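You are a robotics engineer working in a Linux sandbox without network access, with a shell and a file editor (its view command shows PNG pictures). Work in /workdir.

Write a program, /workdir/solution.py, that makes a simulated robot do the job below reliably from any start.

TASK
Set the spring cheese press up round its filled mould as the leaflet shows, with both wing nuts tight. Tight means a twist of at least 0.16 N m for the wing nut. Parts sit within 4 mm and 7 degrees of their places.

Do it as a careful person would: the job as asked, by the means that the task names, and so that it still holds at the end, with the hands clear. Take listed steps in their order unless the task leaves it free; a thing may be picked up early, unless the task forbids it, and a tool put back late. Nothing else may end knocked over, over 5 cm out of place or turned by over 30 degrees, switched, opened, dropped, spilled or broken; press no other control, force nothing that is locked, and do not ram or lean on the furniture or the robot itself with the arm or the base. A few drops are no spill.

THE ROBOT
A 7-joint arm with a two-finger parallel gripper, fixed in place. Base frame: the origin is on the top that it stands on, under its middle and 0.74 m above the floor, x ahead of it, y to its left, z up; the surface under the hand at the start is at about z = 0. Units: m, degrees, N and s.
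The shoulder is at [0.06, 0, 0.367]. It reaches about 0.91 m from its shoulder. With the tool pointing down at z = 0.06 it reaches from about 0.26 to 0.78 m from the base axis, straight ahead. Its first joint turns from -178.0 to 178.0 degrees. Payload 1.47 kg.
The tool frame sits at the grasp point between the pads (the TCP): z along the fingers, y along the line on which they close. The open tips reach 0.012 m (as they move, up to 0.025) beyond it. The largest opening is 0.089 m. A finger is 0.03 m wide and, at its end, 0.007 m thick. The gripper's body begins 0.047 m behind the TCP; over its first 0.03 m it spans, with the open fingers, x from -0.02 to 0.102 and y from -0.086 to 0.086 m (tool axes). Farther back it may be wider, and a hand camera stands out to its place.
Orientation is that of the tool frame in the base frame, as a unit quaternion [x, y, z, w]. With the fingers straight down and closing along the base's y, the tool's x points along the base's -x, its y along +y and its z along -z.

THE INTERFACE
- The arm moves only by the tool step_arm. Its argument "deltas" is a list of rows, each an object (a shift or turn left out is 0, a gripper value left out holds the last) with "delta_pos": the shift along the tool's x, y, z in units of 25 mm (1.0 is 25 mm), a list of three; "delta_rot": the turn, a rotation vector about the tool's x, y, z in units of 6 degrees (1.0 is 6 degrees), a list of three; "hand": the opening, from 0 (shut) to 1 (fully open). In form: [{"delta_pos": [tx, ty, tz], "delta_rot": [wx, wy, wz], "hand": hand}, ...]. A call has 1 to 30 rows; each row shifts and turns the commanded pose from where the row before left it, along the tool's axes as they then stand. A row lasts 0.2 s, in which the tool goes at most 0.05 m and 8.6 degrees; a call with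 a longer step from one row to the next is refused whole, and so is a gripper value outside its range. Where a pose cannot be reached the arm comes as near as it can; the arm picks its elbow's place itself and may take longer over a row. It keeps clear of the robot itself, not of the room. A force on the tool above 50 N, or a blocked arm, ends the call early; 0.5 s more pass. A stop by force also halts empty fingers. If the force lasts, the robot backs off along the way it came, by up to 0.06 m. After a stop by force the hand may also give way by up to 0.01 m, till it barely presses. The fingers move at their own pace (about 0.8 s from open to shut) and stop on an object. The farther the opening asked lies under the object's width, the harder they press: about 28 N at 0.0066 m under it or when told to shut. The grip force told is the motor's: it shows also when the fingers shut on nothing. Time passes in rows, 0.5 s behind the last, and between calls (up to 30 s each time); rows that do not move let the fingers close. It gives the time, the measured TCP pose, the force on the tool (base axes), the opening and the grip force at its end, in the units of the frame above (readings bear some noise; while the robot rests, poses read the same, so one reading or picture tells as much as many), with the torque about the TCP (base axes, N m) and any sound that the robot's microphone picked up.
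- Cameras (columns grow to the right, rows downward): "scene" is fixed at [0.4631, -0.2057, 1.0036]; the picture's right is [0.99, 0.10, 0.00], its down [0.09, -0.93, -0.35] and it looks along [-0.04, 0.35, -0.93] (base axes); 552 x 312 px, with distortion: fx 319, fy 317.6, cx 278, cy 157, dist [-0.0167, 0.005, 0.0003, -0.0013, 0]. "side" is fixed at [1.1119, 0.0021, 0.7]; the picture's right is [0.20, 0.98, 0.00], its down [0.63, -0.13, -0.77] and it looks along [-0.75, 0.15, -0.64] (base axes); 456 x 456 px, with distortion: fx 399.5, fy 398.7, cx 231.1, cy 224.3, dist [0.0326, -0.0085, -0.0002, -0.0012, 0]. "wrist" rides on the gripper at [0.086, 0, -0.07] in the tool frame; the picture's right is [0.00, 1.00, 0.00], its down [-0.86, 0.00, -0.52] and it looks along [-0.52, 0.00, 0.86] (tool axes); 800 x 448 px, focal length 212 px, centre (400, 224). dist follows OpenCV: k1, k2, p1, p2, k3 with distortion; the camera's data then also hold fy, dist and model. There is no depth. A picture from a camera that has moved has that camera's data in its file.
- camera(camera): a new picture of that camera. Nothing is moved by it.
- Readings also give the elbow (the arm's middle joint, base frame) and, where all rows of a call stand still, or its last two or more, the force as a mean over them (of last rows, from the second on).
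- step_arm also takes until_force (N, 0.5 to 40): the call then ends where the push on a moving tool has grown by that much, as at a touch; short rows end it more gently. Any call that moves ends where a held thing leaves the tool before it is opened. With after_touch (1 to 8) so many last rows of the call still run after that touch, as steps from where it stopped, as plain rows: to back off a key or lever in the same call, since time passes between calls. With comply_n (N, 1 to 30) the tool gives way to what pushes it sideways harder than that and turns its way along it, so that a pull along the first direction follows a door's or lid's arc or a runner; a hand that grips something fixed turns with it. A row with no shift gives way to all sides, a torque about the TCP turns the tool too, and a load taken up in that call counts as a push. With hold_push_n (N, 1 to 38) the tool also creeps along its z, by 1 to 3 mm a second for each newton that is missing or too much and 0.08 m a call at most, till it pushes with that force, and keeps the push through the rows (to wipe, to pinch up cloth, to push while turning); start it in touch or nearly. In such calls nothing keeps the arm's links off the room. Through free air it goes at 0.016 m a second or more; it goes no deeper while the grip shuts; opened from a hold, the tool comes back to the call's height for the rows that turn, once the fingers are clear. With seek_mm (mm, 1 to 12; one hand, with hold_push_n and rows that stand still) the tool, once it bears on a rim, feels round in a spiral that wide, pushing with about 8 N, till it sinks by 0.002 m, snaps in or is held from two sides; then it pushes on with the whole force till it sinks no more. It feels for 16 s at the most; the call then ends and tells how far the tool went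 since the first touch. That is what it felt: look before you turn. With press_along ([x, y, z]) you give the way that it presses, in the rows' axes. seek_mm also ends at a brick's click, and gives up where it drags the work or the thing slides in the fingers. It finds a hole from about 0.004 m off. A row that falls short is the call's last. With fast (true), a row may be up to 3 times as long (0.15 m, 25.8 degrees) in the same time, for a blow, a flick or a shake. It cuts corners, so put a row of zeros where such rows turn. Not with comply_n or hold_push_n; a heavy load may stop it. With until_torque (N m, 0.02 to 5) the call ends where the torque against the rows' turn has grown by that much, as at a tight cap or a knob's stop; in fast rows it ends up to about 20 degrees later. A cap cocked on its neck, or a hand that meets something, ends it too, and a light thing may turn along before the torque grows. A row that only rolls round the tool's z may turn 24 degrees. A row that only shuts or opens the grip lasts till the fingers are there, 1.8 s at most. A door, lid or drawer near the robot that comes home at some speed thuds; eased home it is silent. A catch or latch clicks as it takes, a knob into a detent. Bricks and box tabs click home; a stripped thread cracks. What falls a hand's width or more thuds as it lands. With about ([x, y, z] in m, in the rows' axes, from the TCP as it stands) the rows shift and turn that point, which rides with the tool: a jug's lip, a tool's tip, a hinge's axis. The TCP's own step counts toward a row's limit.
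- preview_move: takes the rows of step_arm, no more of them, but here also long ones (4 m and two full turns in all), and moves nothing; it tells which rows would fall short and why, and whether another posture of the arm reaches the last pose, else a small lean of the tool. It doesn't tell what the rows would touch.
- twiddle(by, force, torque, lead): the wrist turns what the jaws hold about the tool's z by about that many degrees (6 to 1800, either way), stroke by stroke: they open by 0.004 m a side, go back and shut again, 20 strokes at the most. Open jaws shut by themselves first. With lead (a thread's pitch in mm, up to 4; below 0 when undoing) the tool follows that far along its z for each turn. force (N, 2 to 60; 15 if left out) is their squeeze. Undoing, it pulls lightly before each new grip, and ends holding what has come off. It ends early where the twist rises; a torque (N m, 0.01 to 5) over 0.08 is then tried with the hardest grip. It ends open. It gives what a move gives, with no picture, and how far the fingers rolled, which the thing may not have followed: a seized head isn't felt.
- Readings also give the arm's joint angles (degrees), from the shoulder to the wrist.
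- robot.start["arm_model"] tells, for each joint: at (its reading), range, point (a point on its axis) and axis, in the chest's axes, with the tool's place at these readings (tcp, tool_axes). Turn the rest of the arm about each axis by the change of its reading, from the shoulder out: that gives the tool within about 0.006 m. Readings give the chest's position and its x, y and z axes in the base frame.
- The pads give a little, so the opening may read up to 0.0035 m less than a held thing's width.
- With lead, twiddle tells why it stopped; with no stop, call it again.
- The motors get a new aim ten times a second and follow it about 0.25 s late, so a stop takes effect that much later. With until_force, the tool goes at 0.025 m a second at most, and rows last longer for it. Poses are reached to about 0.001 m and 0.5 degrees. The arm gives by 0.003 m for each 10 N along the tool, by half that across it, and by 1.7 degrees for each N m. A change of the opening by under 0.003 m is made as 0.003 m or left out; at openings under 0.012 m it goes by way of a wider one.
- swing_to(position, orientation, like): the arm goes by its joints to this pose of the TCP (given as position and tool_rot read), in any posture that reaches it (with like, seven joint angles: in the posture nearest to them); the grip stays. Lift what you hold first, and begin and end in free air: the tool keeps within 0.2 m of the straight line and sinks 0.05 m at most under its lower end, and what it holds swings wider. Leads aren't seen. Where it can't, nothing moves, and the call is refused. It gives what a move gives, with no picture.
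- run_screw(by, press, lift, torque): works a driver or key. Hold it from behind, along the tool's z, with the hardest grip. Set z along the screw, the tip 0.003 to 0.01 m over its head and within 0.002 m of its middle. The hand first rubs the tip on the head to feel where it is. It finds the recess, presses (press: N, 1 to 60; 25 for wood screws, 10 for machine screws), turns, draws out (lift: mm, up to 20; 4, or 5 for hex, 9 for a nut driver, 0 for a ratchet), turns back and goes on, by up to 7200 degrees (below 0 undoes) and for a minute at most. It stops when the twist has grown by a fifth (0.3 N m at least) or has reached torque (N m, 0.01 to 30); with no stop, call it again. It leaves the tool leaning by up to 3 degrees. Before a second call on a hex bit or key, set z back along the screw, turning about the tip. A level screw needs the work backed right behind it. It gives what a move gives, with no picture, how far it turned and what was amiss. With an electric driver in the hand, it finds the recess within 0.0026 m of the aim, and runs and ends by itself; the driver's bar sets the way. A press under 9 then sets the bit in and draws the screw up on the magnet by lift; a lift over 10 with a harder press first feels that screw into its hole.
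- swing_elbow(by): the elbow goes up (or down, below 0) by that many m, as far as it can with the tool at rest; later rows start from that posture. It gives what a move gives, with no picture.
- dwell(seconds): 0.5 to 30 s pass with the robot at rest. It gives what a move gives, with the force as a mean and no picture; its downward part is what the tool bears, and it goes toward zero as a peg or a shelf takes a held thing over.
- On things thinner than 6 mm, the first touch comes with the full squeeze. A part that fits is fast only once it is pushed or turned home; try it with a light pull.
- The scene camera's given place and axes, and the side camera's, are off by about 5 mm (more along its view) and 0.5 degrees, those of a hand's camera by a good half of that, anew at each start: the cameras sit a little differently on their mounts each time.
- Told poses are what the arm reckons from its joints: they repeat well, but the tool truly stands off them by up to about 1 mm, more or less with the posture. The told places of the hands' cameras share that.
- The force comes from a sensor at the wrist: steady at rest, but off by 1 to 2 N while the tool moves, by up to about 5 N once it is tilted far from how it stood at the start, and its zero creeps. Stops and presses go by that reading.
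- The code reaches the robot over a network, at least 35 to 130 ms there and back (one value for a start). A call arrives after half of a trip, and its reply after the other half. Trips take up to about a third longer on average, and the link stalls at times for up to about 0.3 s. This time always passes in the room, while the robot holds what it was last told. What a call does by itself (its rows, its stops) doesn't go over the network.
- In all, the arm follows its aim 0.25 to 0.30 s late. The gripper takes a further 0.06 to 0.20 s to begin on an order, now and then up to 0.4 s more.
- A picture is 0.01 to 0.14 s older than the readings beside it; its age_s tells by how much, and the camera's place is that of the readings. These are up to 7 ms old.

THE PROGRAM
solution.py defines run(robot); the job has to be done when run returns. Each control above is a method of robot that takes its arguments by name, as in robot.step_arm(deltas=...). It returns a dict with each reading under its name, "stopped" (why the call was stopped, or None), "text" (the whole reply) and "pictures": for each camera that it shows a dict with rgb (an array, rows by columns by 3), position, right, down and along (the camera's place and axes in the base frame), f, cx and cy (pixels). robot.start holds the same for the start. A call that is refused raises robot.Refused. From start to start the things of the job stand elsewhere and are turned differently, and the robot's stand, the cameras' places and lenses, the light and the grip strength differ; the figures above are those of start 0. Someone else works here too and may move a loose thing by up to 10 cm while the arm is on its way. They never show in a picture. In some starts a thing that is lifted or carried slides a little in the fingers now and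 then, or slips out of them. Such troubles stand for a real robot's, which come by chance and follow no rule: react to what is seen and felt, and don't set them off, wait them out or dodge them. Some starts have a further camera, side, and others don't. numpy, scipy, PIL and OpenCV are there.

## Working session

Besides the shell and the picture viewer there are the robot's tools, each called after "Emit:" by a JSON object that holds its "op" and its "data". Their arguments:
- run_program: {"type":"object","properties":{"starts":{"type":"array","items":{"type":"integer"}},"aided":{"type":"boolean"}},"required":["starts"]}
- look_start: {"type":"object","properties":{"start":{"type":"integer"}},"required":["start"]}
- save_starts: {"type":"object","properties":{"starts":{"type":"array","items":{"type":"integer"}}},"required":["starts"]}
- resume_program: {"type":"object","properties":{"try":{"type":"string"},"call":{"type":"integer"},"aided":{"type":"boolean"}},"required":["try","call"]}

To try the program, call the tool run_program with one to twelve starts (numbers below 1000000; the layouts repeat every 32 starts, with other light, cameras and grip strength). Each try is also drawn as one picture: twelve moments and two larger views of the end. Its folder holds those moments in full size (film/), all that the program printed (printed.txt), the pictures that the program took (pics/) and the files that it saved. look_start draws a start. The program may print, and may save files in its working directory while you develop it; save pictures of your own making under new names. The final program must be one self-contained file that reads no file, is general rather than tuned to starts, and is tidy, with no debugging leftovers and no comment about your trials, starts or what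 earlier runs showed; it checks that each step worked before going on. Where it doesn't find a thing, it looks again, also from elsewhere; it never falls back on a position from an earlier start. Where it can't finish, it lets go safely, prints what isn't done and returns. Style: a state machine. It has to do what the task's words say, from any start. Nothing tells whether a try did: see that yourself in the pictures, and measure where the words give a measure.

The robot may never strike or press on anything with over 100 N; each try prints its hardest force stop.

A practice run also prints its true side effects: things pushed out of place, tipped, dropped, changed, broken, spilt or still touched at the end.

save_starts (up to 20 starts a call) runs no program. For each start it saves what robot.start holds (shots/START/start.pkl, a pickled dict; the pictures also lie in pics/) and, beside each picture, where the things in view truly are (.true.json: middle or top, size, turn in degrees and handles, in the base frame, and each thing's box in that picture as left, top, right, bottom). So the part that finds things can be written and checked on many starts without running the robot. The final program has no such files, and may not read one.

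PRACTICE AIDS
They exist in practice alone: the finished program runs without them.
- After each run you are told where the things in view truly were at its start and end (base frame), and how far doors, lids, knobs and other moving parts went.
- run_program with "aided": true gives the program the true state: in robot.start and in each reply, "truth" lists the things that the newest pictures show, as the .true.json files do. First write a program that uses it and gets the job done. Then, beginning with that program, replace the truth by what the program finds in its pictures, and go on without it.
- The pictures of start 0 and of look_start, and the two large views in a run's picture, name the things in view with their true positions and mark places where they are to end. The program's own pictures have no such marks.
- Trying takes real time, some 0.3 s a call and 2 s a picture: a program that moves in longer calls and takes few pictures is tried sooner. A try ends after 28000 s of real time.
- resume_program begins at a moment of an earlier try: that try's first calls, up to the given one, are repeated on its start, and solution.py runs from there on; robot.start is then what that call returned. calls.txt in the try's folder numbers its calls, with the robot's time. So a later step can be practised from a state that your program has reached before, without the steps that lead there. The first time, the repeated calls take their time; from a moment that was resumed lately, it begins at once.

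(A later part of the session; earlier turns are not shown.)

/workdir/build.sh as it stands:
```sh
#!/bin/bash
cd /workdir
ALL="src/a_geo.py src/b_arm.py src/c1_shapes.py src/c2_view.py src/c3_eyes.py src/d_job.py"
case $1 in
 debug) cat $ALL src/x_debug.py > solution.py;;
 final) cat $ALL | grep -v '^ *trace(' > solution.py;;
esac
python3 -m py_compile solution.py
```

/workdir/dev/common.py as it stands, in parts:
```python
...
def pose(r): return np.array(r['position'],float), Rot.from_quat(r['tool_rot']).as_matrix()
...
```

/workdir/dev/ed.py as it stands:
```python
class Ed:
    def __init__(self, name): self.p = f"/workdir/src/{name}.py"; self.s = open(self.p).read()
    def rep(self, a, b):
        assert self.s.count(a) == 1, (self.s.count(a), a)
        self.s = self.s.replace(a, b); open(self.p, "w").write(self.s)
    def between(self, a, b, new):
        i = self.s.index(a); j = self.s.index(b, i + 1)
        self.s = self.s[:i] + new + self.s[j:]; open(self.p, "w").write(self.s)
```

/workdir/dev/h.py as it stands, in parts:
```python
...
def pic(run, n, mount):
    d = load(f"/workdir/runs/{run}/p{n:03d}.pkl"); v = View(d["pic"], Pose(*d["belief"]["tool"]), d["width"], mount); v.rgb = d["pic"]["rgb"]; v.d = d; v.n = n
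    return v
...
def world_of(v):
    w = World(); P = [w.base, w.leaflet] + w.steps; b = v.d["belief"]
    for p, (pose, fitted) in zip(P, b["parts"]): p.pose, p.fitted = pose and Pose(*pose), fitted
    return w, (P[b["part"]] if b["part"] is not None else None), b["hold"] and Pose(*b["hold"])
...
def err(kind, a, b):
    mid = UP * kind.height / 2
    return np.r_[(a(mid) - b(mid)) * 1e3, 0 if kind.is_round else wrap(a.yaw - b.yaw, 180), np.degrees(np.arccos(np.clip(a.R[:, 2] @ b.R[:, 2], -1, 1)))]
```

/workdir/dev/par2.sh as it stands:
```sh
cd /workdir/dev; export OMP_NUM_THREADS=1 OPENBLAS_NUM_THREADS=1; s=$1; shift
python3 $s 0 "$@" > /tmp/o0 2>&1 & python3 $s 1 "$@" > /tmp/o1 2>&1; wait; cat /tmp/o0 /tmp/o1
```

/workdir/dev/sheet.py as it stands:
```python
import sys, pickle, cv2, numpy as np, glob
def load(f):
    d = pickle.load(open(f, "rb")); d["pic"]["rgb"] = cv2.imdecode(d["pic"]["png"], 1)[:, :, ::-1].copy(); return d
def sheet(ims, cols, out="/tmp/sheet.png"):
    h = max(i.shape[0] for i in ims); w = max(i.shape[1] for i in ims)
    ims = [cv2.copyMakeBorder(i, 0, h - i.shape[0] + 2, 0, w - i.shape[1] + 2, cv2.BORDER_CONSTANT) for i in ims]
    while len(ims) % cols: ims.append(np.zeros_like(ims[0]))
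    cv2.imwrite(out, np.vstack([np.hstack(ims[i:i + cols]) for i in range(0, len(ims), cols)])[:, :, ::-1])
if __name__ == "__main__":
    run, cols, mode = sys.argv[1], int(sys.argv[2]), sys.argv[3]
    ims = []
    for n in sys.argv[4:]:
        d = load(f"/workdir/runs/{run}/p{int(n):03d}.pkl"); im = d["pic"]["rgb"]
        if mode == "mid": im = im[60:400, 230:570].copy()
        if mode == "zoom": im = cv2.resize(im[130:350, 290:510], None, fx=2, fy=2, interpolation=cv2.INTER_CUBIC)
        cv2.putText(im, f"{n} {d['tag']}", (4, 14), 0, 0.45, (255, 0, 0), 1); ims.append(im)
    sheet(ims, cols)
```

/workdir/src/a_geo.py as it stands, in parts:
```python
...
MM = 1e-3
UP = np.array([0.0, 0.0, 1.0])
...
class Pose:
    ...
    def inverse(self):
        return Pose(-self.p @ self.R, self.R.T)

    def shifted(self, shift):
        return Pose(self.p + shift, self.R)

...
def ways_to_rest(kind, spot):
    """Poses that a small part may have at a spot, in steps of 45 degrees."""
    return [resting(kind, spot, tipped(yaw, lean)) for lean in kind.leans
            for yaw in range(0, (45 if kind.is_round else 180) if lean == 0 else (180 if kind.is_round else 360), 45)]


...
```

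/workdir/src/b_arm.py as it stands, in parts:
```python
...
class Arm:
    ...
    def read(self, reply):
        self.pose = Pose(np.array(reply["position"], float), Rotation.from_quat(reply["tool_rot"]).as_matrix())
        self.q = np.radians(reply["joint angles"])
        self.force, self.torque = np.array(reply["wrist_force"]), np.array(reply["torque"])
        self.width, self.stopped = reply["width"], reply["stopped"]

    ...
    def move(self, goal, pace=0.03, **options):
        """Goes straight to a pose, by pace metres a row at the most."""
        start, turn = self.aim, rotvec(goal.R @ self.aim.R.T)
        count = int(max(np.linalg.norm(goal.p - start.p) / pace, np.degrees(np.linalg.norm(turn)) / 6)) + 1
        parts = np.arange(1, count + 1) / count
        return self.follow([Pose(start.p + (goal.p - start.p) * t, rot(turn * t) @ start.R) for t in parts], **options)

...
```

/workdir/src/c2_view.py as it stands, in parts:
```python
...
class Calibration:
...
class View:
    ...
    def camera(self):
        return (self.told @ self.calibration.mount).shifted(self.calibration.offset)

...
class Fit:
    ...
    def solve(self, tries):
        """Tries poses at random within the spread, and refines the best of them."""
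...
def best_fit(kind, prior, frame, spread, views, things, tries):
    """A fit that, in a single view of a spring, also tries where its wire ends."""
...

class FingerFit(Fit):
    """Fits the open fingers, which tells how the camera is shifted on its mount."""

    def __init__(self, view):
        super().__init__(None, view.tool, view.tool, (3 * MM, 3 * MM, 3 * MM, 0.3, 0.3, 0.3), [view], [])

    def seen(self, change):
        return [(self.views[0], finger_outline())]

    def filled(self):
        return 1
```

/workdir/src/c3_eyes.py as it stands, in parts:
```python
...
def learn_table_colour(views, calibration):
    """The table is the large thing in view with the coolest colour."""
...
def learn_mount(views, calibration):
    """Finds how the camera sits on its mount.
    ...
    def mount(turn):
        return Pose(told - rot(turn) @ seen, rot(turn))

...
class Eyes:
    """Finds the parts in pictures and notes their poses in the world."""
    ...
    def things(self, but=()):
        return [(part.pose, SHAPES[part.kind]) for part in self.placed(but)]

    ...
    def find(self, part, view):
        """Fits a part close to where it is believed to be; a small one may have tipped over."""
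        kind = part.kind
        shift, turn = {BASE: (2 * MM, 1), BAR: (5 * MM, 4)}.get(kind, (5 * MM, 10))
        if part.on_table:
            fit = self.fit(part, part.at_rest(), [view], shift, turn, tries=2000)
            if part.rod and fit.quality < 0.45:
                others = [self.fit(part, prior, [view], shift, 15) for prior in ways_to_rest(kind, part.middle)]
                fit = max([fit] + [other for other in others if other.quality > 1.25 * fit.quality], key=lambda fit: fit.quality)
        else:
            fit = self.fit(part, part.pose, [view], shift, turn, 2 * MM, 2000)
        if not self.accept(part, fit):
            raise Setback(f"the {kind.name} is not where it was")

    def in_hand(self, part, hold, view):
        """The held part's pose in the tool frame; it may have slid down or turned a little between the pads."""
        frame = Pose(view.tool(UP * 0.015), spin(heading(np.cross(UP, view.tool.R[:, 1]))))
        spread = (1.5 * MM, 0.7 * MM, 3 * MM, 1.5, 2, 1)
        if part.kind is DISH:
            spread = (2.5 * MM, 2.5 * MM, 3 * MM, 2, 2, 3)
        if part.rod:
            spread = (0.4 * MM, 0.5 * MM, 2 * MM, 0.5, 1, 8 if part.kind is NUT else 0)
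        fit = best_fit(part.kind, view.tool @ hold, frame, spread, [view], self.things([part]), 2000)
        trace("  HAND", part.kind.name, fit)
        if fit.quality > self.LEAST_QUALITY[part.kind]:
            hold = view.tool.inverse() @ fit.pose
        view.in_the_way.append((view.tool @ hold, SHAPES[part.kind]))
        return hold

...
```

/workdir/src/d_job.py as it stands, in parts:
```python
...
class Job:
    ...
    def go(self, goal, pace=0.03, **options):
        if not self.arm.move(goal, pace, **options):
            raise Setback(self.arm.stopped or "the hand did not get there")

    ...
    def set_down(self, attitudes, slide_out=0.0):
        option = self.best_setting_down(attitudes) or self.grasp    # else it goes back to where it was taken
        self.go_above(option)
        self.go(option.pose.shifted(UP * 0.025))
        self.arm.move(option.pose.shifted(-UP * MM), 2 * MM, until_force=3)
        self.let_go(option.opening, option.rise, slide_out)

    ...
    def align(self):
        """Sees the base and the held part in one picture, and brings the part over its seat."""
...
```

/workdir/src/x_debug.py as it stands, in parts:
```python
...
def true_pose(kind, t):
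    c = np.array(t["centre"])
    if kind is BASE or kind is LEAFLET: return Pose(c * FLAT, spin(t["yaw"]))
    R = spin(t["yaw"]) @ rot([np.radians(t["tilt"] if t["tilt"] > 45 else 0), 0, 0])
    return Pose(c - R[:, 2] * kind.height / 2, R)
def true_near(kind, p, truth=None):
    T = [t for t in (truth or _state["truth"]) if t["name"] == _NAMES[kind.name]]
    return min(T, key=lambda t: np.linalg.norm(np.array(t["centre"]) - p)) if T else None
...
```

```bash
cd /workdir && python3 - <<'E'
import sys; sys.path.insert(0,'dev')
from ed import Ed
e=Ed('c2_view')
e.rep('''class FingerFit(Fit):''','''def likeliest(fits):
    """The first of the fits, unless another is clearly better."""
    return max(fits, key=lambda fit: fit.quality * (1.25 if fit is fits[0] else 1))


class FingerFit(Fit):''')
e=Ed('c3_eyes')
e.rep('''                others = [self.fit(part, prior, [view], shift, 15) for prior in ways_to_rest(kind, part.middle)]
                fit = max([fit] + [other for other in others if other.quality > 1.25 * fit.quality], key=lambda fit: fit.quality)
''','''                fit = likeliest([fit] + [self.fit(part, prior, [view], shift, 15) for prior in ways_to_rest(kind, part.middle)])
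''')
e=Ed('c3_eyes')
e.rep('''        fit = best_fit(part.kind, view.tool @ hold, frame, spread, [view], self.things([part]), 2000)
''','''        priors = [(view.tool @ hold).shifted(-UP * slid) for slid in np.arange(0, part.kind.height - part.kind.tips_at, 7 * MM)]
        fit = likeliest([best_fit(part.kind, prior, frame, spread, [view], self.things([part]), 2000) for prior in priors])
''')
e=Ed('d_job')
e.rep('''        self.go(option.pose.shifted(UP * 0.025))
        self.arm.move(option.pose.shifted(-UP * MM), 2 * MM, until_force=3)
''','''        if self.arm.move(option.pose.shifted(UP * 0.025), until_force=8):
            self.arm.move(option.pose.shifted(-UP * MM), 2 * MM, until_force=3)
''')
E
cat > dev/b20.py <<'E'
exec(open('/workdir/dev/h.py').read())
part_i=int(sys.argv[1])
def calib(run):
    f=f"/workdir/dev/cal_{run}.pkl"
    if not os.path.exists(f):
        m=Calibration(); V=[pic(run,n,m) for n in range(5,11)]; learn_table_colour(V,m); learn_mount(V,m); pickle.dump((m.mount.p,m.mount.R,m.warmth,m.light,m.offset),open(f,'wb'))
    a=pickle.load(open(f,'rb')); return Calibration(Pose(a[0],a[1]),a[2],a[3],a[4])
if __name__=="__main__":
  runs=sorted(os.path.basename(r) for p in sys.argv[2:] for r in glob.glob(f'/workdir/runs/{p}*'))[part_i::2]
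  stat={}
  for run in runs:
    c=calib(run); last=''
    L=open(f'/workdir/runs/{run}/log.txt').read()
    import re
    for n in [int(x) for x in re.findall(r'STATE align[^\n]*\n  PIC (\d+)',L)]:
        for up in (0,0.6):
            v=pic(run,n,c); w,part,hold=world_of(v); e=Eyes(None,w); e.calibration=c
            k=part.kind; t=true_near(k,(v.tool@hold)(UP*k.height/2),v.d['truth'])
            if not t: continue
            h0=v.tool.inverse()@(v.tool@hold).shifted(UP*up*(k.height-k.tips_at))
            t0=time.time(); h=e.in_hand(part,h0,v); er=err(k,v.tool@h,true_pose(k,t))
            stat.setdefault((k.name,up),[]).append(np.r_[np.abs(er[:3]),time.time()-t0])
            if np.hypot(*er[:2])>2.5 or abs(er[2])>3: print(run,n,k.name,up,er)
  for k,a in stat.items(): print(k,len(a),np.mean(a,0),np.max(a,0))
E
time bash dev/par2.sh b20.py 032 030
```

```text
030_start146 21 drip dish 0 [-3.34  1.62 -6.63  0.    2.26]
030_start146 21 drip dish 0.6 [-3.33  1.61 -6.62  0.    2.25]
030_start146 26 mould 0 [-0.73 -0.87 -7.2   0.    0.53]
030_start146 26 mould 0.6 [-0.74 -0.87 -7.21  0.    0.53]
030_start146 31 follower 0 [-0.59  0.17 -7.95  0.    1.22]
030_start146 31 follower 0.6 [-0.63  0.1  -8.04  0.    1.29]
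030_start146 36 cross bar 0 [ 0.01 -0.13 -7.34 -0.03  0.58]
030_start146 36 cross bar 0.6 [ 0.01 -0.13 -7.34 -0.03  0.59]
030_start146 41 spring 0 [ 0.89 -0.12 -6.45  0.    0.48]
030_start146 41 spring 0.6 [ 0.8  -0.24 -6.88  0.    1.78]
030_start146 46 spring 0 [ 0.03 -1.33 -5.05  0.    0.14]
030_start146 46 spring 0.6 [ 0.04 -1.48 -5.13  0.    0.25]
030_start146 51 collar 0 [-0.02  0.83 -7.47  0.    1.14]
030_start146 51 collar 0.6 [-0.03  0.72 -7.6   0.    1.13]
030_start146 56 collar 0 [ 0.18  1.25 -7.03  0.    1.04]
030_start146 56 collar 0.6 [ 0.17  1.14 -7.16  0.    1.06]
030_start146 64 wing nut 0 [-0.61  0.96 -6.75  0.06  0.26]
030_start146 64 wing nut 0.6 [-0.61  0.84 -6.9   0.07  0.26]
030_start146 72 wing nut 0 [ 0.4   0.76 -7.2  -0.11  0.21]
030_start146 72 wing nut 0.6 [ 0.39  0.64 -7.34 -0.12  0.21]
030_start149 13 drip dish 0 [ 3.53  3.36 -2.28  0.    3.15]
030_start149 23 follower 0.6 [ 3.04 -0.31  5.97  0.    3.75]
030_start169 28 cross bar 0.6 [ 1.79 -2.    0.53 -0.19  0.68]
030_start169 33 spring 0.6 [-0.    0.5  -3.81  0.    0.96]
032_start147 33 spring 0.6 [ 1.24 -0.31  9.19  0.    0.27]
032_start153 38 spring 0.6 [ 0.27 -0.62 -4.25  0.    1.17]
032_start157 38 spring 0.6 [ 0.03 -1.63 -3.2   0.    0.76]
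('drip dish', 0) 11 [0.91 0.7  1.12 0.14] [3.53 3.36 6.63 0.17]
('drip dish', 0.6) 11 [0.66 0.51 0.92 0.14] [3.33 1.61 6.62 0.15]
('mould', 0) 11 [0.49 0.44 1.1  0.33] [1.68 0.87 7.2  0.35]
('mould', 0.6) 11 [0.49 0.44 1.1  0.33] [1.68 0.87 7.21 0.35]
('follower', 0) 11 [0.42 0.51 1.57 0.17] [0.99 1.04 7.95 0.2 ]
('follower', 0.6) 11 [0.7  0.41 1.84 0.17] [3.04 0.96 8.04 0.2 ]
('cross bar', 0) 11 [0.44 0.4  1.16 0.13] [0.97 1.01 7.34 0.14]
('cross bar', 0.6) 11 [0.56 0.62 1.18 0.12] [1.79 2.   7.34 0.14]
('spring', 0) 22 [0.46 0.75 1.31 1.51] [1.28 1.56 6.45 1.6 ]
('spring', 0.6) 22 [0.42 0.82 2.18 1.47] [1.34 1.63 9.19 1.59]
('collar', 0) 22 [0.42 0.62 1.08 0.08] [1.62 1.67 7.47 0.09]
('collar', 0.6) 22 [0.44 0.7  1.18 0.08] [1.78 1.87 7.6  0.09]
('wing nut', 0) 22 [0.71 0.68 1.04 0.18] [2.23 1.71 7.2  0.19]
('wing nut', 0.6) 22 [0.7  0.69 1.09 0.17] [2.13 1.84 7.34 0.18]
030_start145 33 spring 0 [ 0.92  0.73 -3.41  0.    0.38]
030_start145 33 spring 0.6 [ 0.9   0.73 13.05  0.    1.39]
030_start145 38 spring 0 [ 0.54  0.56 -5.12  0.    0.97]
030_start145 38 spring 0.6 [ 0.59  0.3  -5.94  0.    0.82]
030_start150 33 spring 0.6 [ 1.87 -0.54 -3.1   0.    0.33]
030_start211 33 spring 0.6 [-1.41  0.61 11.07  0.    0.82]
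032_start144 13 drip dish 0.6 [ 0.   -1.07  5.81  0.    1.72]
032_start144 64 wing nut 0.6 [ 0.01  2.5  -0.24  0.29  0.22]
032_start150 33 spring 0.6 [ 0.91 -0.89 -3.05  0.    0.25]
032_start152 13 drip dish 0.6 [-1.38  2.16 -1.61  0.    4.22]
032_start152 41 spring 0.6 [ 0.33 -0.78 -8.89  0.    0.5 ]
032_start158 18 mould 0.6 [ 0.24 -0.33 17.47  0.    1.77]
032_start158 19 mould 0.6 [-1.48 -1.76 49.25  0.    0.05]
('drip dish', 0) 12 [0.46 0.48 0.79 0.14] [1.2  1.83 1.52 0.15]
('drip dish', 0.6) 12 [0.39 0.56 1.02 0.14] [1.38 2.16 5.81 0.15]
('mould', 0) 14 [0.5  0.36 0.67 0.33] [0.8  0.87 2.13 0.34]
('mould', 0.6) 14 [0.53 0.5  5.21 0.32] [ 1.48  1.76 49.25  0.36]
('follower', 0) 12 [0.53 0.51 0.96 0.17] [1.42 0.97 2.42 0.22]
('follower', 0.6) 12 [0.45 0.7  0.94 0.17] [1.48 1.35 1.69 0.22]
('cross bar', 0) 12 [0.54 0.35 0.73 0.13] [2.24 1.16 2.19 0.14]
('cross bar', 0.6) 12 [0.45 0.31 0.69 0.13] [1.28 1.14 2.23 0.14]
('spring', 0) 24 [0.71 0.74 1.02 1.51] [2.16 2.04 5.12 1.64]
('spring', 0.6) 24 [0.62 0.67 2.56 1.48] [ 1.99  1.83 13.05  1.59]
('collar', 0) 24 [0.66 0.56 0.62 0.08] [1.78 1.35 1.74 0.08]
('collar', 0.6) 24 [0.71 0.6  0.64 0.08] [1.94 1.55 1.85 0.09]
('wing nut', 0) 21 [0.58 0.69 0.36 0.17] [1.46 2.39 0.9  0.18]
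('wing nut', 0.6) 21 [0.59 0.72 0.44 0.17] [1.46 2.5  1.02 0.18]
real	2m2.925s
user	3m51.568s
sys	0m2.191s
```

```bash
cd /workdir && grep -E "MOUNT|HAND" runs/030_start146/log.txt | head -8; grep -E "STATE|PIC" runs/030_start146/log.txt | head -24 | tr '\n' ' '; python3 -c "
import pickle;print(pickle.load(open('dev/cal_030_start146.pkl','rb')))"
```

```text
  MOUNT [ 5.0562 -3.4861 -2.5443] [ 0.1938 -0.4866  0.0405] -0.10499999999999965 4.615591
  MOUNT [ 4.6562 -0.3506 -8.3669] [-0.1585  0.001   0.2352] -0.11499999999999966 4.611086
  MOUNT [ 4.3717 -0.5026 -7.9211] [-0.1571  0.0067  0.2458] -0.10499999999999965 4.538422
  HAND drip dish q 0.55 err [-0.7  1.   0. ] yaw 0.0 lean 2/2
  HAND drip dish q 0.55 err [-0.7  0.4 -0. ] yaw 0.0 lean 0/0
  HAND mould q 0.71 err [ 0.3 -0.2 -0.1] yaw 0.0 lean 0/0
  HAND mould q 0.74 err [-0.1 -0.2 -0.2] yaw 0.0 lean 0/0
  HAND follower q 0.44 err [-0.6  0.3 -1. ] yaw 0.0 lean 1/0
STATE look_round None   PIC 1    PIC 2    PIC 3    PIC 4  STATE survey None   PIC 5    PIC 6    PIC 7    PIC 8    PIC 9    PIC 10  STATE choose None STATE plan drip dish STATE pick drip dish   PIC 11    PIC 12  STATE recover drip dish STATE survey drip dish   PIC 13    PIC 14    PIC 15    PIC 16    PIC 17  (array([ 0.0042774 , -0.00528131, -0.00166802]), array([[ 9.99998045e-01, -1.80164528e-03,  8.14413227e-04],
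       [ 1.79041440e-03,  9.99906094e-01,  1.35867050e-02],
       [-8.38815171e-04, -1.35852203e-02,  9.99907365e-01]]), np.float64(-0.11499999999999966), np.float32(4.611086), array([0.00033129, 0.00016608, 0.00055535]))
```

```bash
cd /workdir && cat > dev/b21.py <<'E'
exec(open('/workdir/dev/h.py').read())
import re
part_i=int(sys.argv[1])
runs=sorted(os.path.basename(r) for p in sys.argv[2:] for r in glob.glob(f'/workdir/runs/{p}*'))[part_i::2]
for run in runs:
    L=open(f'/workdir/runs/{run}/log.txt').read()
    M=[np.array(m.split(),float) for m in re.findall(r'MOUNT \[([^\]]*)\]',L)]
    out=[]
    for spread,tries in ((3,2000),(4,12000)):
        res=[]
        for n in range(1,9):
            v=pic(run,n,Calibration())
            if v.d['width']<0.088: continue
            f=FingerFit(v); f.spread[:3]=spread*MM; f.solve(tries); res.append(np.r_[v.camera.inverse()(f.pose.p)-v.camera.inverse()(v.tool.p),f.quality*1e-3]*1e3)
        res=np.array(res); med=np.median(res,0); out.append((med,(np.linalg.norm(res[:,:3]-med[:3],axis=1)>1.5).sum()))
    print(run[4:],np.round(-out[0][0],1),out[0][1],'|',np.round(-out[1][0],2),out[1][1],'| online',np.round(M[1],1), '<<<' if np.linalg.norm(out[0][0][:3]-out[1][0][:3])>1 else '')
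E
time bash dev/par2.sh b21.py 032 030 025 | cut -c1-130
```

```text
start128 [-0.2 -1.9 -2.5 -0.8] 0 | [-0.23 -1.93 -2.5  -0.78] 0 | online [-0.3 -2.2 -2.3] 
start130 [-0.9  0.1 -2.2 -0.8] 0 | [-0.92  0.07 -2.22 -0.78] 0 | online [-1.3  0.4 -2.5] 
start132 [-3.2  1.  -4.2 -0.8] 0 | [-3.17  0.99 -4.17 -0.78] 0 | online [-2.8  0.7 -4.1] 
start134 [ 2.4 -0.8 -1.2 -0.8] 0 | [ 2.4  -0.84 -1.22 -0.78] 0 | online [ 2.9 -0.6 -1.2] 
start136 [ 0.1 -5.9 -5.3 -0.8] 0 | [ 0.12 -5.95 -5.26 -0.79] 0 | online [-0.7 -6.7 -4.9] 
start138 [-1.8 -1.4 -3.3 -0.8] 0 | [-1.81 -1.41 -3.27 -0.77] 0 | online [-0.9 -1.  -3.1] 
start140 [-3.   2.8  1.8 -0.8] 0 | [-2.95  2.79  1.79 -0.78] 0 | online [-2.9  2.2  2.6] 
start142 [-2.1  1.4 -0.6 -0.8] 0 | [-2.1   1.43 -0.62 -0.79] 0 | online [-1.7  1.2 -0.2] 
start144 [ 2.   0.1 -1.2 -0.8] 0 | [ 2.    0.06 -1.18 -0.79] 0 | online [ 2.6 -1.  -0.3] 
start146 [ 4.2 -3.7 -2.9 -0.5] 2 | [ 4.23  0.46 -9.03 -0.79] 0 | online [ 4.7 -0.4 -8.4] <<<
start149 [-1.  -1.5  0.3 -0.8] 0 | [-1.03 -1.51  0.31 -0.78] 0 | online [-1.3 -2.3  1.2] 
start169 [-0.8 -3.5  1.6 -0.8] 0 | [-0.77 -3.48  1.56 -0.78] 0 | online [-0.3 -4.2  2.4] 
start141 [-1.1  0.5 -1.2 -0.8] 0 | [-1.14  0.49 -1.15 -0.8 ] 0 | online [-0.8 -0.4 -0.5] 
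start147 [-1.5  0.3  8.2 -0.8] 1 | [-1.55  0.22  8.59 -0.79] 0 | online [-0.9  0.2  9.3] 
start151 [ 0.9  0.  -5.4 -0.8] 0 | [ 0.92 -0.01 -5.38 -0.79] 0 | online [ 1.7  0.  -4.9] 
start153 [-1.2 -1.5 -2.1 -0.8] 0 | [-1.23 -1.49 -2.11 -0.79] 0 | online [-1.5 -2.1 -1.6] 
start155 [ 1.  -0.3 -5.3 -0.8] 0 | [ 1.03 -0.31 -5.31 -0.79] 0 | online [ 1.4 -1.1 -4.9] 
start157 [ 0.5 -0.   3.3 -0.7] 1 | [ 0.49 -0.01  3.29 -0.71] 1 | online [ 0.3 -0.3  4.1] 
start129 [-2.7 -2.9  2.  -0.8] 0 | [-2.73 -2.95  2.05 -0.77] 0 | online [-2.4 -2.6  2. ] 
start131 [ 0.7 -1.9  3.9 -0.8] 0 | [ 0.72 -1.93  3.89 -0.79] 0 | online [ 1.  -1.8  4. ] 
start133 [ 0.5  4.7  1.7 -0.8] 0 | [ 0.52  4.67  1.68 -0.79] 0 | online [0.7 5.2 1.7] 
start135 [-2.3  0.9  0.  -0.8] 0 | [-2.35  0.93  0.04 -0.75] 0 | online [-2.7  0.4  0.3] 
start137 [ 0.9 -0.5 -4.8 -0.7] 0 | [ 0.88 -0.46 -4.84 -0.74] 0 | online [ 0.1 -0.2 -4.5] 
start139 [ 0.6  0.9 -1.7 -0.7] 0 | [ 0.61  0.94 -1.66 -0.75] 0 | online [ 1.   0.5 -1.4] 
start141 [-1.   0.4 -1.2 -0.8] 0 | [-1.02  0.43 -1.25 -0.8 ] 0 | online [-0.6 -0.1 -0.7] 
start143 [ 0.1  0.6  3.5 -0.8] 0 | [ 0.06  0.58  3.5  -0.76] 0 | online [-0.5 -0.1  4.8] 
start145 [ 0.4 -0.3 -3.3 -0.8] 0 | [ 0.39 -0.25 -3.25 -0.75] 0 | online [-0.7 -1.1 -2.2] 
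start148 [-0.  -0.8 -7.  -0.8] 0 | [-0.05 -0.84 -7.02 -0.77] 0 | online [-0.4 -1.3 -6.4] 
start150 [ 1.6 -2.6 -0.7 -0.8] 0 | [ 1.58 -2.61 -0.7  -0.79] 0 | online [ 1.4 -2.9 -0.2] 
start211 [ 0.2  3.1  5.6 -0.8] 1 | [ 0.17  3.14  5.65 -0.76] 0 | online [0.3 2.6 6.6] 
start144 [ 1.9  0.1 -1.3 -0.8] 0 | [ 1.89  0.07 -1.32 -0.79] 0 | online [ 2.5 -0.8 -0.6] 
start150 [ 1.5 -2.6 -0.7 -0.8] 0 | [ 1.52 -2.55 -0.67 -0.79] 0 | online [ 1.6 -2.6 -0.5] 
start152 [ 0.7  1.7  2.1 -0.8] 0 | [ 0.68  1.67  2.11 -0.77] 0 | online [0.8 1.5 2.5] 
start154 [ 3.5 -2.  -2.9 -0.8] 0 | [ 3.52 -2.01 -2.87 -0.79] 0 | online [ 2.9 -2.1 -2. ] 
start156 [ 1.  -0.6  1.1 -0.8] 0 | [ 1.02 -0.58  1.13 -0.78] 0 | online [ 1.4 -1.2  1.6] 
start158 [-0.6 -0.9 -0.6 -0.8] 0 | [-0.55 -0.9  -0.61 -0.77] 0 | online [-0.9 -1.3  0.1] 
real	0m34.482s
user	1m4.245s
sys	0m3.066s
```

```bash
cd /workdir && python3 - <<'E'
import sys; sys.path.insert(0,'dev')
from ed import Ed
Ed('c2_view').rep("super().__init__(None, view.tool, view.tool, (3 * MM, 3 * MM, 3 * MM, 0.3, 0.3, 0.3), [view], [])","super().__init__(None, view.tool, Pose(view.tool.p, view.camera.R), (3 * MM, 3 * MM, 6 * MM, 0.3, 0.3, 0.3), [view], [])")
Ed('c3_eyes').rep("FingerFit(view).solve(2000)","FingerFit(view).solve(12000)")
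E
cat > dev/b21.py <<'E'
exec(open('/workdir/dev/h.py').read())
import re
part_i=int(sys.argv[1]); rng=np.random.default_rng(part_i)
runs=sorted(os.path.basename(r) for p in sys.argv[2:] for r in glob.glob(f'/workdir/runs/{p}*'))[part_i::2]
bad=0;N=0
for run in runs:
    L=open(f'/workdir/runs/{run}/log.txt').read()
    M=np.array(re.findall(r'MOUNT \[([^\]]*)\]',L)[-1].split(),float)
    V=[pic(run,n,Calibration()) for n in range(1,5)]
    for k in range(4):
        true=rng.normal(size=3)*[2,2,4]*1.6
        c=Calibration(Pose((M-true)*MM)); res=[]
        for v in V:
            v.calibration=c; f=FingerFit(v).solve(12000); res.append(-(v.camera.inverse()(f.pose.p)-v.camera.inverse()(v.tool.p))*1e3)
        e=np.median(res,0)-true; N+=1
        if np.linalg.norm(e)>2.2: bad+=1; print(run,true,e)
print(bad,N)
E
time bash dev/par2.sh b21.py 032 030 025 | cut -c1-130
```

```text
0 72
025_start131 [-2.36 -0.52 -3.09] [-0.69  2.48  0.01]
025_start131 [ 1.92  0.13 -1.87] [-0.7   2.47  0.  ]
025_start131 [-2.5  -0.82  0.05] [-0.69  2.48  0.  ]
025_start131 [-0.88  4.14  6.44] [-0.7   2.47  0.  ]
4 72
real	0m45.877s
user	1m25.560s
sys	0m4.337s
```

```bash
cd /workdir && ./build.sh final && wc solution.py && grep -n "trace\|open(\|pickle\|truth" solution.py; python3 -m pyflakes solution.py 2>&1 | head; python3 - <<'E'
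import ast,re,collections
s=open('/workdir/solution.py').read(); t=ast.parse(s)
names=collections.Counter(re.findall(r'[A-Za-z_][A-Za-z_0-9]*',s))
for n in ast.walk(t):
    if isinstance(n,(ast.FunctionDef,ast.ClassDef)) and names[n.name]<2: print('unused def',n.name)
    if isinstance(n,ast.Name) and isinstance(n.ctx,ast.Store) and names[n.id]<2: print('unused name',n.id)
    if isinstance(n,ast.Attribute) and isinstance(n.ctx,ast.Store) and names[n.attr]<2: print('unused attr',n.attr)
print(max(len(l) for l in s.split('\n')), sum(len(l)>130 for l in s.split('\n')))
E
./build.sh debug
```

```text
 1673 10028 82516 solution.py
python3.13: No module named pyflakes
unused def __matmul__
unused def __call__
145 10
```

Emit:
{"op": "run_program", "data": {"starts": [219,220,221,222,223,224,225,226,227,228,229,230], "aided": true}}

```text
start 219: the program ran to its end; ended at 924 s after 525 calls; force stops 0; side effects: none; picture: runs/033_start219/film.png
truly, at the start (base frame, m): press base middle [0.28, -0.4, 0.096], turned -90.0 degrees; drip dish middle [0.093, -0.241, 0.01], turned -124.0 degrees; filled cheese mould middle [0.345, -0.03, 0.036], turned -143.0 degrees; cheese follower middle [0.357, -0.583, 0.022], turned -64.0 degrees; cross bar middle [0.051, -0.471, 0.009], turned 24.0 degrees; press spring middle [0.434, -0.475, 0.014], turned 1.0 degrees; thrust collar middle [0.371, -0.744, 0.005], turned -40.0 degrees; press spring middle [0.095, -0.568, 0.014], turned 148.0 degrees; thrust collar middle [0.399, -0.428, 0.005], turned -108.0 degrees; wing nut middle [0.412, -0.345, 0.008], turned 69.0 degrees; wing nut middle [0.264, -0.608, 0.008], turned -148.0 degrees; cheese press leaflet middle [0.561, -0.399, 0.133], turned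 -89.0 degrees
truly, at the end (base frame, m): press base middle [0.28, -0.4, 0.096], turned -90.0 degrees; drip dish middle [0.279, -0.4, 0.042], turned -138.0 degrees; filled cheese mould middle [0.281, -0.4, 0.071], turned -144.0 degrees; cheese follower middle [0.281, -0.401, 0.103], turned -50.0 degrees; cross bar middle [0.281, -0.4, 0.134], turned 90.0 degrees; press spring middle [0.281, -0.489, 0.157], turned -179.0 degrees; thrust collar middle [0.281, -0.489, 0.175], turned 6.0 degrees; press spring middle [0.28, -0.312, 0.157], turned -48.0 degrees; thrust collar middle [0.279, -0.312, 0.175], turned -78.0 degrees; wing nut middle [0.281, -0.488, 0.191], turned -171.0 degrees; wing nut middle [0.279, -0.312, 0.191], turned -163.0 degrees; cheese press leaflet middle [0.561, -0.399, 0.133], turned -89.0 degrees
carry: the held thing left the tool; the commanded pose is now the measured one
stand_up: the wing nut has slipped
The press is set up, and both wing nuts are tight.

start 220: the program ran to its end; ended at 791 s after 471 calls; force stops 0; side effects: none; picture: runs/033_start220/film.png
truly, at the start (base frame, m): press base middle [0.471, 0.254, 0.096], turned -16.0 degrees; drip dish middle [0.229, 0.187, 0.01], turned -4.0 degrees; filled cheese mould middle [0.214, 0.36, 0.036], turned 131.0 degrees; cheese follower middle [0.807, 0.338, 0.022], turned 140.0 degrees; cross bar middle [0.478, 0.048, 0.009], turned -26.0 degrees; press spring middle [0.486, 0.406, 0.014], turned 96.0 degrees; thrust collar middle [0.741, 0.115, 0.005], turned 12.0 degrees; press spring middle [0.673, 0.184, 0.014], turned 52.0 degrees; thrust collar middle [0.687, 0.435, 0.005], turned 43.0 degrees; wing nut middle [0.671, 0.052, 0.008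], turned -142.0 degrees; wing nut middle [0.581, 0.401, 0.008], turned 119.0 degrees
truly, at the end (base frame, m): press base middle [0.471, 0.253, 0.096], turned -15.0 degrees; drip dish middle [0.472, 0.253, 0.042], turned -79.0 degrees; filled cheese mould middle [0.471, 0.254, 0.071], turned 100.0 degrees; cheese follower middle [0.472, 0.254, 0.103], turned -175.0 degrees; cross bar middle [0.471, 0.254, 0.134], turned -15.0 degrees; press spring middle [0.555, 0.23, 0.157], turned 171.0 degrees; thrust collar middle [0.386, 0.277, 0.175], turned 71.0 degrees; press spring middle [0.386, 0.277, 0.157], turned 111.0 degrees; thrust collar middle [0.556, 0.23, 0.175], turned 54.0 degrees; wing nut middle [0.386, 0.277, 0.191], turned -96.0 degrees; wing nut middle [0.556, 0.23, 0.191], turned 84.0 degrees; cheese press leaflet middle [0.421, 0.551, 0.133], turned -2.0 degrees
The press is set up, and both wing nuts are tight.

start 221: the program ran to its end; ended at 816 s after 467 calls; force stops 0; side effects: none; picture: runs/033_start221/film.png
truly, at the start (base frame, m): press base middle [0.559, 0.125, 0.096], turned 142.0 degrees; drip dish middle [0.612, 0.407, 0.01], turned -165.0 degrees; filled cheese mould middle [0.764, 0.224, 0.036], turned -178.0 degrees; cheese follower middle [0.204, 0.011, 0.022], turned 127.0 degrees; cross bar middle [0.347, 0.296, 0.009], turned -135.0 degrees; press spring middle [0.359, 0.146, 0.014], turned 15.0 degrees; thrust collar middle [0.586, 0.287, 0.005], turned 141.0 degrees; press spring middle [0.438, -0.026, 0.014], turned 171.0 degrees; thrust collar middle [0.412, 0.024, 0.005], turned -113.0 degrees; wing nut middle [0.49, -0.089, 0.008], turned 1.0 degrees; wing nut middle [0.561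, -0.174, 0.008], turned -180.0 degrees; cheese press leaflet middle [0.768, -0.022, 0.133], turned -134.0 degrees
truly, at the end (base frame, m): press base middle [0.558, 0.124, 0.096], turned 143.0 degrees; drip dish middle [0.558, 0.124, 0.042], turned 172.0 degrees; filled cheese mould middle [0.559, 0.124, 0.071], turned 175.0 degrees; cheese follower middle [0.559, 0.124, 0.103], turned 180.0 degrees; cross bar middle [0.558, 0.123, 0.134], turned 143.0 degrees; press spring middle [0.488, 0.178, 0.157], turned 30.0 degrees; thrust collar middle [0.488, 0.177, 0.176], turned -166.0 degrees; press spring middle [0.628, 0.071, 0.157], turned -149.0 degrees; thrust collar middle [0.628, 0.07, 0.175], turned -60.0 degrees; wing nut middle [0.628, 0.071, 0.191], turned 62.0 degrees; wing nut middle [0.489, 0.178, 0.191], turned -108.0 degrees; cheese press leaflet middle [0.768, -0.022, 0.133], turned -134.0 degrees
The press is set up, and both wing nuts are tight.

start 222: the program ran to its end; ended at 750 s after 440 calls; force stops 0; side effects: none; picture: runs/033_start222/film.png
truly, at the start (base frame, m): press base middle [0.438, 0.132, 0.096], turned -1.0 degrees; drip dish middle [0.182, 0.139, 0.01], turned 13.0 degrees; filled cheese mould middle [0.119, 0.277, 0.036], turned -176.0 degrees; cheese follower middle [0.705, 0.233, 0.022], turned -60.0 degrees; cross bar middle [0.512, -0.069, 0.009], turned 4.0 degrees; press spring middle [0.447, 0.231, 0.014], turned 83.0 degrees; thrust collar middle [0.643, 0.004, 0.005], turned 16.0 degrees; press spring middle [0.639, 0.143, 0.014], turned 136.0 degrees; thrust collar middle [0.554, -0.181, 0.005], turned 29.0 degrees; wing nut middle [0.628, 0.084, 0.008], turned 122.0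 degrees; wing nut middle [0.694, 0.15, 0.008], turned -9.0 degrees; cheese press leaflet middle [0.412, 0.388, 0.133], turned -4.0 degrees
truly, at the end (base frame, m): press base middle [0.437, 0.133, 0.096], turned -2.0 degrees; drip dish middle [0.439, 0.133, 0.042], turned 69.0 degrees; filled cheese mould middle [0.437, 0.133, 0.071], turned 137.0 degrees; cheese follower middle [0.437, 0.134, 0.103], turned -47.0 degrees; cross bar middle [0.437, 0.133, 0.134], turned -2.0 degrees; press spring middle [0.524, 0.13, 0.157], turned 96.0 degrees; thrust collar middle [0.349, 0.135, 0.175], turned 112.0 degrees; press spring middle [0.349, 0.137, 0.157], turned -114.0 degrees; thrust collar middle [0.525, 0.13, 0.176], turned -71.0 degrees; wing nut middle [0.525, 0.13, 0.191], turned -81.0 degrees; wing nut middle [0.349, 0.136, 0.191], turned -84.0 degrees; cheese press leaflet middle [0.412, 0.388, 0.133], turned -4.0 degrees
The press is set up, and both wing nuts are tight.

start 223: the program ran to its end; ended at 942 s after 566 calls; force stops 0; side effects: none; picture: runs/033_start223/film.png
truly, at the start (base frame, m): press base middle [0.497, 0.156, 0.096], turned -131.0 degrees; drip dish middle [0.619, 0.389, 0.01], turned -164.0 degrees; filled cheese mould middle [0.722, 0.299, 0.036], turned -135.0 degrees; cheese follower middle [0.192, 0.065, 0.022], turned -58.0 degrees; cross bar middle [0.427, 0.271, 0.009], turned -133.0 degrees; press spring middle [0.407, 0.36, 0.014], turned 179.0 degrees; thrust collar middle [0.566, 0.037, 0.005], turned 11.0 degrees; press spring middle [0.326, 0.104, 0.014], turned 33.0 degrees; thrust collar middle [0.375, 0.046, 0.005], turned 86.0 degrees; wing nut middle [0.322, -0.053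, 0.008], turned -22.0 degrees; wing nut middle [0.403, -0.095, 0.008], turned 18.0 degrees
truly, at the end (base frame, m): press base middle [0.497, 0.156, 0.096], turned -131.0 degrees; drip dish middle [0.497, 0.156, 0.042], turned 157.0 degrees; filled cheese mould middle [0.497, 0.155, 0.071], turned -71.0 degrees; cheese follower middle [0.498, 0.154, 0.103], turned -129.0 degrees; cross bar middle [0.498, 0.156, 0.134], turned -131.0 degrees; press spring middle [0.44, 0.09, 0.157], turned 116.0 degrees; thrust collar middle [0.439, 0.09, 0.176], turned -46.0 degrees; press spring middle [0.555, 0.222, 0.157], turned -66.0 degrees; thrust collar middle [0.555, 0.223, 0.175], turned 135.0 degrees; wing nut middle [0.439, 0.09, 0.191], turned 154.0 degrees; wing nut middle [0.555, 0.222, 0.191], turned 129.0 degrees; cheese press leaflet middle [0.679, -0.059, 0.133], turned -134.0 degrees
enter: the wing nut does not go in
The press is set up, and both wing nuts are tight.

start 224: the program ran to its end; ended at 848 s after 480 calls; force stops 0; side effects: none; picture: runs/033_start224/film.png
truly, at the start (base frame, m): press base middle [0.367, 0.312, 0.096], turned -88.0 degrees; drip dish middle [0.193, 0.119, 0.01], turned 16.0 degrees; filled cheese mould middle [0.136, 0.369, 0.036], turned -176.0 degrees; cheese follower middle [0.628, 0.33, 0.022], turned 28.0 degrees; cross bar middle [0.399, 0.145, 0.009], turned 5.0 degrees; press spring middle [0.579, 0.409, 0.014], turned 105.0 degrees; thrust collar middle [0.469, 0.046, 0.005], turned -141.0 degrees; press spring middle [0.493, 0.198, 0.014], turned -140.0 degrees; thrust collar middle [0.698, 0.189, 0.005], turned -28.0 degrees; wing nut middle [0.567, 0.063, 0.008],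 turned -16.0 degrees; wing nut middle [0.499, 0.351, 0.008], turned 73.0 degrees; cheese press leaflet middle [0.431, 0.562, 0.133], turned 0.0 degrees
truly, at the end (base frame, m): press base middle [0.367, 0.312, 0.096], turned -88.0 degrees; drip dish middle [0.366, 0.313, 0.042], turned -23.0 degrees; filled cheese mould middle [0.367, 0.312, 0.071], turned 157.0 degrees; cheese follower middle [0.366, 0.312, 0.103], turned 30.0 degrees; cross bar middle [0.366, 0.313, 0.134], turned 92.0 degrees; press spring middle [0.371, 0.224, 0.157], turned 67.0 degrees; thrust collar middle [0.363, 0.399, 0.175], turned -147.0 degrees; press spring middle [0.364, 0.4, 0.157], turned -139.0 degrees; thrust collar middle [0.37, 0.224, 0.175], turned -41.0 degrees; wing nut middle [0.363, 0.4, 0.191], turned 138.0 degrees; wing nut middle [0.37, 0.224, 0.191], turned -170.0 degrees; cheese press leaflet middle [0.431, 0.562, 0.133], turned 0.0 degrees
pick: the drip dish is not where it was
The press is set up, and both wing nuts are tight.

start 225: the program ran to its end; ended at 813 s after 469 calls; force stops 0; side effects: none; picture: runs/033_start225/film.png
truly, at the start (base frame, m): press base middle [0.276, -0.425, 0.096], turned -93.0 degrees; drip dish middle [0.211, -0.195, 0.01], turned -89.0 degrees; filled cheese mould middle [0.336, -0.178, 0.036], turned -76.0 degrees; cheese follower middle [0.412, -0.71, 0.022], turned -59.0 degrees; cross bar middle [0.072, -0.405, 0.009], turned 136.0 degrees; press spring middle [0.054, -0.556, 0.014], turned 9.0 degrees; thrust collar middle [0.155, -0.707, 0.005], turned -23.0 degrees; press spring middle [0.394, -0.577, 0.014], turned -168.0 degrees; thrust collar middle [0.409, -0.519, 0.005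], turned 71.0 degrees; wing nut middle [0.398, -0.288, 0.008], turned -47.0 degrees; wing nut middle [0.223, -0.585, 0.008], turned -13.0 degrees; cheese press leaflet middle [0.564, -0.385, 0.133], turned -92.0 degrees
truly, at the end (base frame, m): press base middle [0.276, -0.425, 0.096], turned -93.0 degrees; drip dish middle [0.275, -0.426, 0.042], turned -138.0 degrees; filled cheese mould middle [0.276, -0.425, 0.071], turned -80.0 degrees; cheese follower middle [0.276, -0.426, 0.103], turned 13.0 degrees; cross bar middle [0.276, -0.426, 0.134], turned 87.0 degrees; press spring middle [0.281, -0.338, 0.157], turned 171.0 degrees; thrust collar middle [0.281, -0.338, 0.175], turned 64.0 degrees; press spring middle [0.272, -0.513, 0.157], turned -95.0 degrees; thrust collar middle [0.272, -0.513, 0.176], turned 127.0 degrees; wing nut middle [0.271, -0.513, 0.191], turned 5.0 degrees; wing nut middle [0.281, -0.338, 0.191], turned 5.0 degrees; cheese press leaflet middle [0.564, -0.385, 0.133], turned -92.0 degrees
pick: the mould is not where it was
The press is set up, and both wing nuts are tight.

start 226: the program ran to its end; ended at 802 s after 457 calls; force stops 0; side effects: none; picture: runs/033_start226/film.png
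truly, at the start (base frame, m): press base middle [0.44, 0.163, 0.096], turned 4.0 degrees; drip dish middle [0.206, 0.15, 0.01], turned -7.0 degrees; filled cheese mould middle [0.203, 0.276, 0.036], turned 8.0 degrees; cheese follower middle [0.639, 0.302, 0.022], turned -52.0 degrees; cross bar middle [0.474, -0.073, 0.009], turned 116.0 degrees; press spring middle [0.303, 0.057, 0.014], turned 99.0 degrees; thrust collar middle [0.67, 0.059, 0.005], turned 95.0 degrees; press spring middle [0.409, 0.35, 0.014], turned -90.0 degrees; thrust collar middle [0.573, 0.007, 0.005], turned 178.0 degrees; wing nut middle [0.757, 0.053, 0.008], turned -107.0 degrees; wing nut middle [0.48, 0.321, 0.008], turned -96.0 degrees; cheese press leaflet middle [0.549, 0.475, 0.133], turned 0.0 degrees
truly, at the end (base frame, m): press base middle [0.437, 0.163, 0.096], turned 3.0 degrees; drip dish middle [0.438, 0.163, 0.042], turned -92.0 degrees; filled cheese mould middle [0.437, 0.163, 0.071], turned -18.0 degrees; cheese follower middle [0.437, 0.164, 0.103], turned -18.0 degrees; cross bar middle [0.437, 0.163, 0.134], turned -176.0 degrees; press spring middle [0.349, 0.158, 0.157], turned 174.0 degrees; thrust collar middle [0.349, 0.157, 0.176], turned -171.0 degrees; press spring middle [0.525, 0.168, 0.157], turned 93.0 degrees; thrust collar middle [0.525, 0.168, 0.175], turned -90.0 degrees; wing nut middle [0.349, 0.158, 0.191], turned -78.0 degrees; wing nut middle [0.525, 0.168, 0.191], turned 103.0 degrees; cheese press leaflet middle [0.549, 0.475, 0.133], turned 0.0 degrees
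The press is set up, and both wing nuts are tight.

start 227: the program ran to its end; ended at 951 s after 530 calls; force stops 0; side effects: none; picture: runs/033_start227/film.png
truly, at the start (base frame, m): press base middle [0.4, 0.364, 0.096], turned 1.0 degrees; drip dish middle [0.206, 0.091, 0.01], turned -5.0 degrees; filled cheese mould middle [0.191, 0.383, 0.036], turned 10.0 degrees; cheese follower middle [0.717, 0.33, 0.022], turned 158.0 degrees; cross bar middle [0.454, 0.082, 0.009], turned -117.0 degrees; press spring middle [0.549, 0.211, 0.014], turned -164.0 degrees; thrust collar middle [0.592, 0.311, 0.005], turned -157.0 degrees; press spring middle [0.635, 0.229, 0.014], turned -3.0 degrees; thrust collar middle [0.336, 0.252, 0.005], turned -93.0 degrees; wing nut middle [0.524, 0.25, 0.008], turned -178.0 degrees; wing nut middle [0.642, 0.037, 0.008], turned -167.0 degrees
truly, at the end (base frame, m): press base middle [0.4, 0.363, 0.096], turned 1.0 degrees; drip dish middle [0.401, 0.363, 0.042], turned -39.0 degrees; filled cheese mould middle [0.4, 0.363, 0.071], turned -17.0 degrees; cheese follower middle [0.4, 0.364, 0.103], turned 105.0 degrees; cross bar middle [0.401, 0.364, 0.134], turned -179.0 degrees; press spring middle [0.488, 0.364, 0.157], turned -179.0 degrees; thrust collar middle [0.313, 0.361, 0.175], turned -97.0 degrees; press spring middle [0.312, 0.361, 0.157], turned 67.0 degrees; thrust collar middle [0.488, 0.364, 0.175], turned 87.0 degrees; wing nut middle [0.312, 0.361, 0.191], turned 104.0 degrees; wing nut middle [0.488, 0.364, 0.191], turned -76.0 degrees; cheese press leaflet middle [0.442, 0.566, 0.133], turned 0.0 degrees
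carry: the follower has slipped
carry: the cross bar has slipped
The press is set up, and both wing nuts are tight.

start 228: the program ran to its end; ended at 758 s after 455 calls; force stops 0; side effects: none; picture: runs/033_start228/film.png
truly, at the start (base frame, m): press base middle [0.419, 0.202, 0.096], turned 7.0 degrees; drip dish middle [0.2, 0.026, 0.01], turned 17.0 degrees; filled cheese mould middle [0.152, 0.274, 0.036], turned 138.0 degrees; cheese follower middle [0.693, 0.107, 0.022], turned 94.0 degrees; cross bar middle [0.393, 0.063, 0.009], turned -6.0 degrees; press spring middle [0.621, 0.286, 0.014], turned 140.0 degrees; thrust collar middle [0.394, 0.322, 0.005], turned -46.0 degrees; press spring middle [0.648, -0.049, 0.014], turned 125.0 degrees; thrust collar middle [0.609, 0.184, 0.005], turned 89.0 degrees; wing nut middle [0.405, 0.003, 0.008], turned -25.0 degrees; wing nut middle [0.589, 0.107, 0.008], turned -132.0 degrees; cheese press leaflet middle [0.414, 0.458, 0.133], turned -1.0 degrees
truly, at the end (base frame, m): press base middle [0.418, 0.202, 0.096], turned 7.0 degrees; drip dish middle [0.419, 0.202, 0.042], turned 7.0 degrees; filled cheese mould middle [0.418, 0.203, 0.071], turned 40.0 degrees; cheese follower middle [0.419, 0.204, 0.103], turned 131.0 degrees; cross bar middle [0.419, 0.203, 0.134], turned 7.0 degrees; press spring middle [0.331, 0.192, 0.157], turned -151.0 degrees; thrust collar middle [0.506, 0.214, 0.175], turned 66.0 degrees; press spring middle [0.506, 0.214, 0.157], turned -140.0 degrees; thrust collar middle [0.331, 0.192, 0.175], turned -173.0 degrees; wing nut middle [0.331, 0.191, 0.191], turned -73.0 degrees; wing nut middle [0.506, 0.213, 0.191], turned 105.0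 degrees; cheese press leaflet middle [0.414, 0.458, 0.133], turned -1.0 degrees
The press is set up, and both wing nuts are tight.

start 229: the program ran to its end; ended at 793 s after 470 calls; force stops 0; side effects: none; picture: runs/033_start229/film.png
truly, at the start (base frame, m): press base middle [0.469, -0.055, 0.096], turned -40.0 degrees; drip dish middle [0.318, -0.177, 0.01], turned -81.0 degrees; filled cheese mould middle [0.24, 0.18, 0.036], turned -127.0 degrees; cheese follower middle [0.624, -0.202, 0.022], turned -147.0 degrees; cross bar middle [0.432, -0.356, 0.009], turned -47.0 degrees; press spring middle [0.567, -0.345, 0.014], turned -70.0 degrees; thrust collar middle [0.597, -0.391, 0.005], turned -12.0 degrees; press spring middle [0.63, -0.321, 0.014], turned 46.0 degrees; thrust collar middle [0.701, -0.331, 0.005], turned -68.0 degrees; wing nut middle [0.778, -0.219, 0.008], turned -39.0 degrees; wing nut middle [0.535, -0.244, 0.008], turned -9.0 degrees
truly, at the end (base frame, m): press base middle [0.469, -0.055, 0.096], turned -39.0 degrees; drip dish middle [0.469, -0.055, 0.042], turned -151.0 degrees; filled cheese mould middle [0.47, -0.056, 0.071], turned 119.0 degrees; cheese follower middle [0.471, -0.055, 0.103], turned -127.0 degrees; cross bar middle [0.47, -0.055, 0.134], turned -39.0 degrees; press spring middle [0.538, -0.111, 0.157], turned 27.0 degrees; thrust collar middle [0.402, 0.001, 0.175], turned 73.0 degrees; press spring middle [0.402, 0.0, 0.157], turned 117.0 degrees; thrust collar middle [0.538, -0.112, 0.175], turned 13.0 degrees; wing nut middle [0.537, -0.111, 0.191], turned -122.0 degrees; wing nut middle [0.401, 0.0, 0.191], turned -122.0 degrees; cheese press leaflet middle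 [0.675, 0.108, 0.133], turned -40.0 degrees
The press is set up, and both wing nuts are tight.

start 230: the program ran to its end; ended at 1012 s after 558 calls; force stops 0; side effects: none; picture: runs/033_start230/film.png
truly, at the start (base frame, m): press base middle [0.481, -0.226, 0.096], turned -45.0 degrees; drip dish middle [0.264, -0.081, 0.01], turned -66.0 degrees; filled cheese mould middle [0.388, 0.004, 0.036], turned 76.0 degrees; cheese follower middle [0.826, -0.324, 0.022], turned -71.0 degrees; cross bar middle [0.282, -0.348, 0.009], turned -146.0 degrees; press spring middle [0.725, -0.281, 0.014], turned -100.0 degrees; thrust collar middle [0.526, -0.389, 0.005], turned 36.0 degrees; press spring middle [0.631, -0.466, 0.014], turned 62.0 degrees; thrust collar middle [0.645, -0.409, 0.005], turned 83.0 degrees; wing nut middle [0.431, -0.369, 0.008], turned -153.0 degrees; wing nut middle [0.407, -0.322, 0.008], turned -151.0 degrees; cheese press leaflet middle [0.686, -0.037, 0.133], turned -42.0 degrees; tin whey basin middle [0.306, 0.363, 0.031], turned -135.0 degrees
truly, at the end (base frame, m): press base middle [0.48, -0.226, 0.096], turned -45.0 degrees; drip dish middle [0.481, -0.225, 0.042], turned -4.0 degrees; filled cheese mould middle [0.48, -0.225, 0.071], turned 61.0 degrees; cheese follower middle [0.481, -0.225, 0.103], turned 4.0 degrees; cross bar middle [0.481, -0.225, 0.134], turned -45.0 degrees; press spring middle [0.542, -0.288, 0.157], turned -24.0 degrees; thrust collar middle [0.543, -0.288, 0.176], turned 157.0 degrees; press spring middle [0.418, -0.163, 0.157], turned 156.0 degrees; thrust collar middle [0.418, -0.163, 0.175], turned 158.0 degrees; wing nut middle [0.418, -0.163, 0.191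], turned 54.0 degrees; wing nut middle [0.542, -0.288, 0.191], turned 48.0 degrees; cheese press leaflet middle [0.686, -0.037, 0.133], turned -42.0 degrees
pick: the cross bar has slipped
pick: the cross bar is not where it was
pick: the cross bar has slipped
stand_up: the wing nut is not where it was
The press is set up, and both wing nuts are tight.
```

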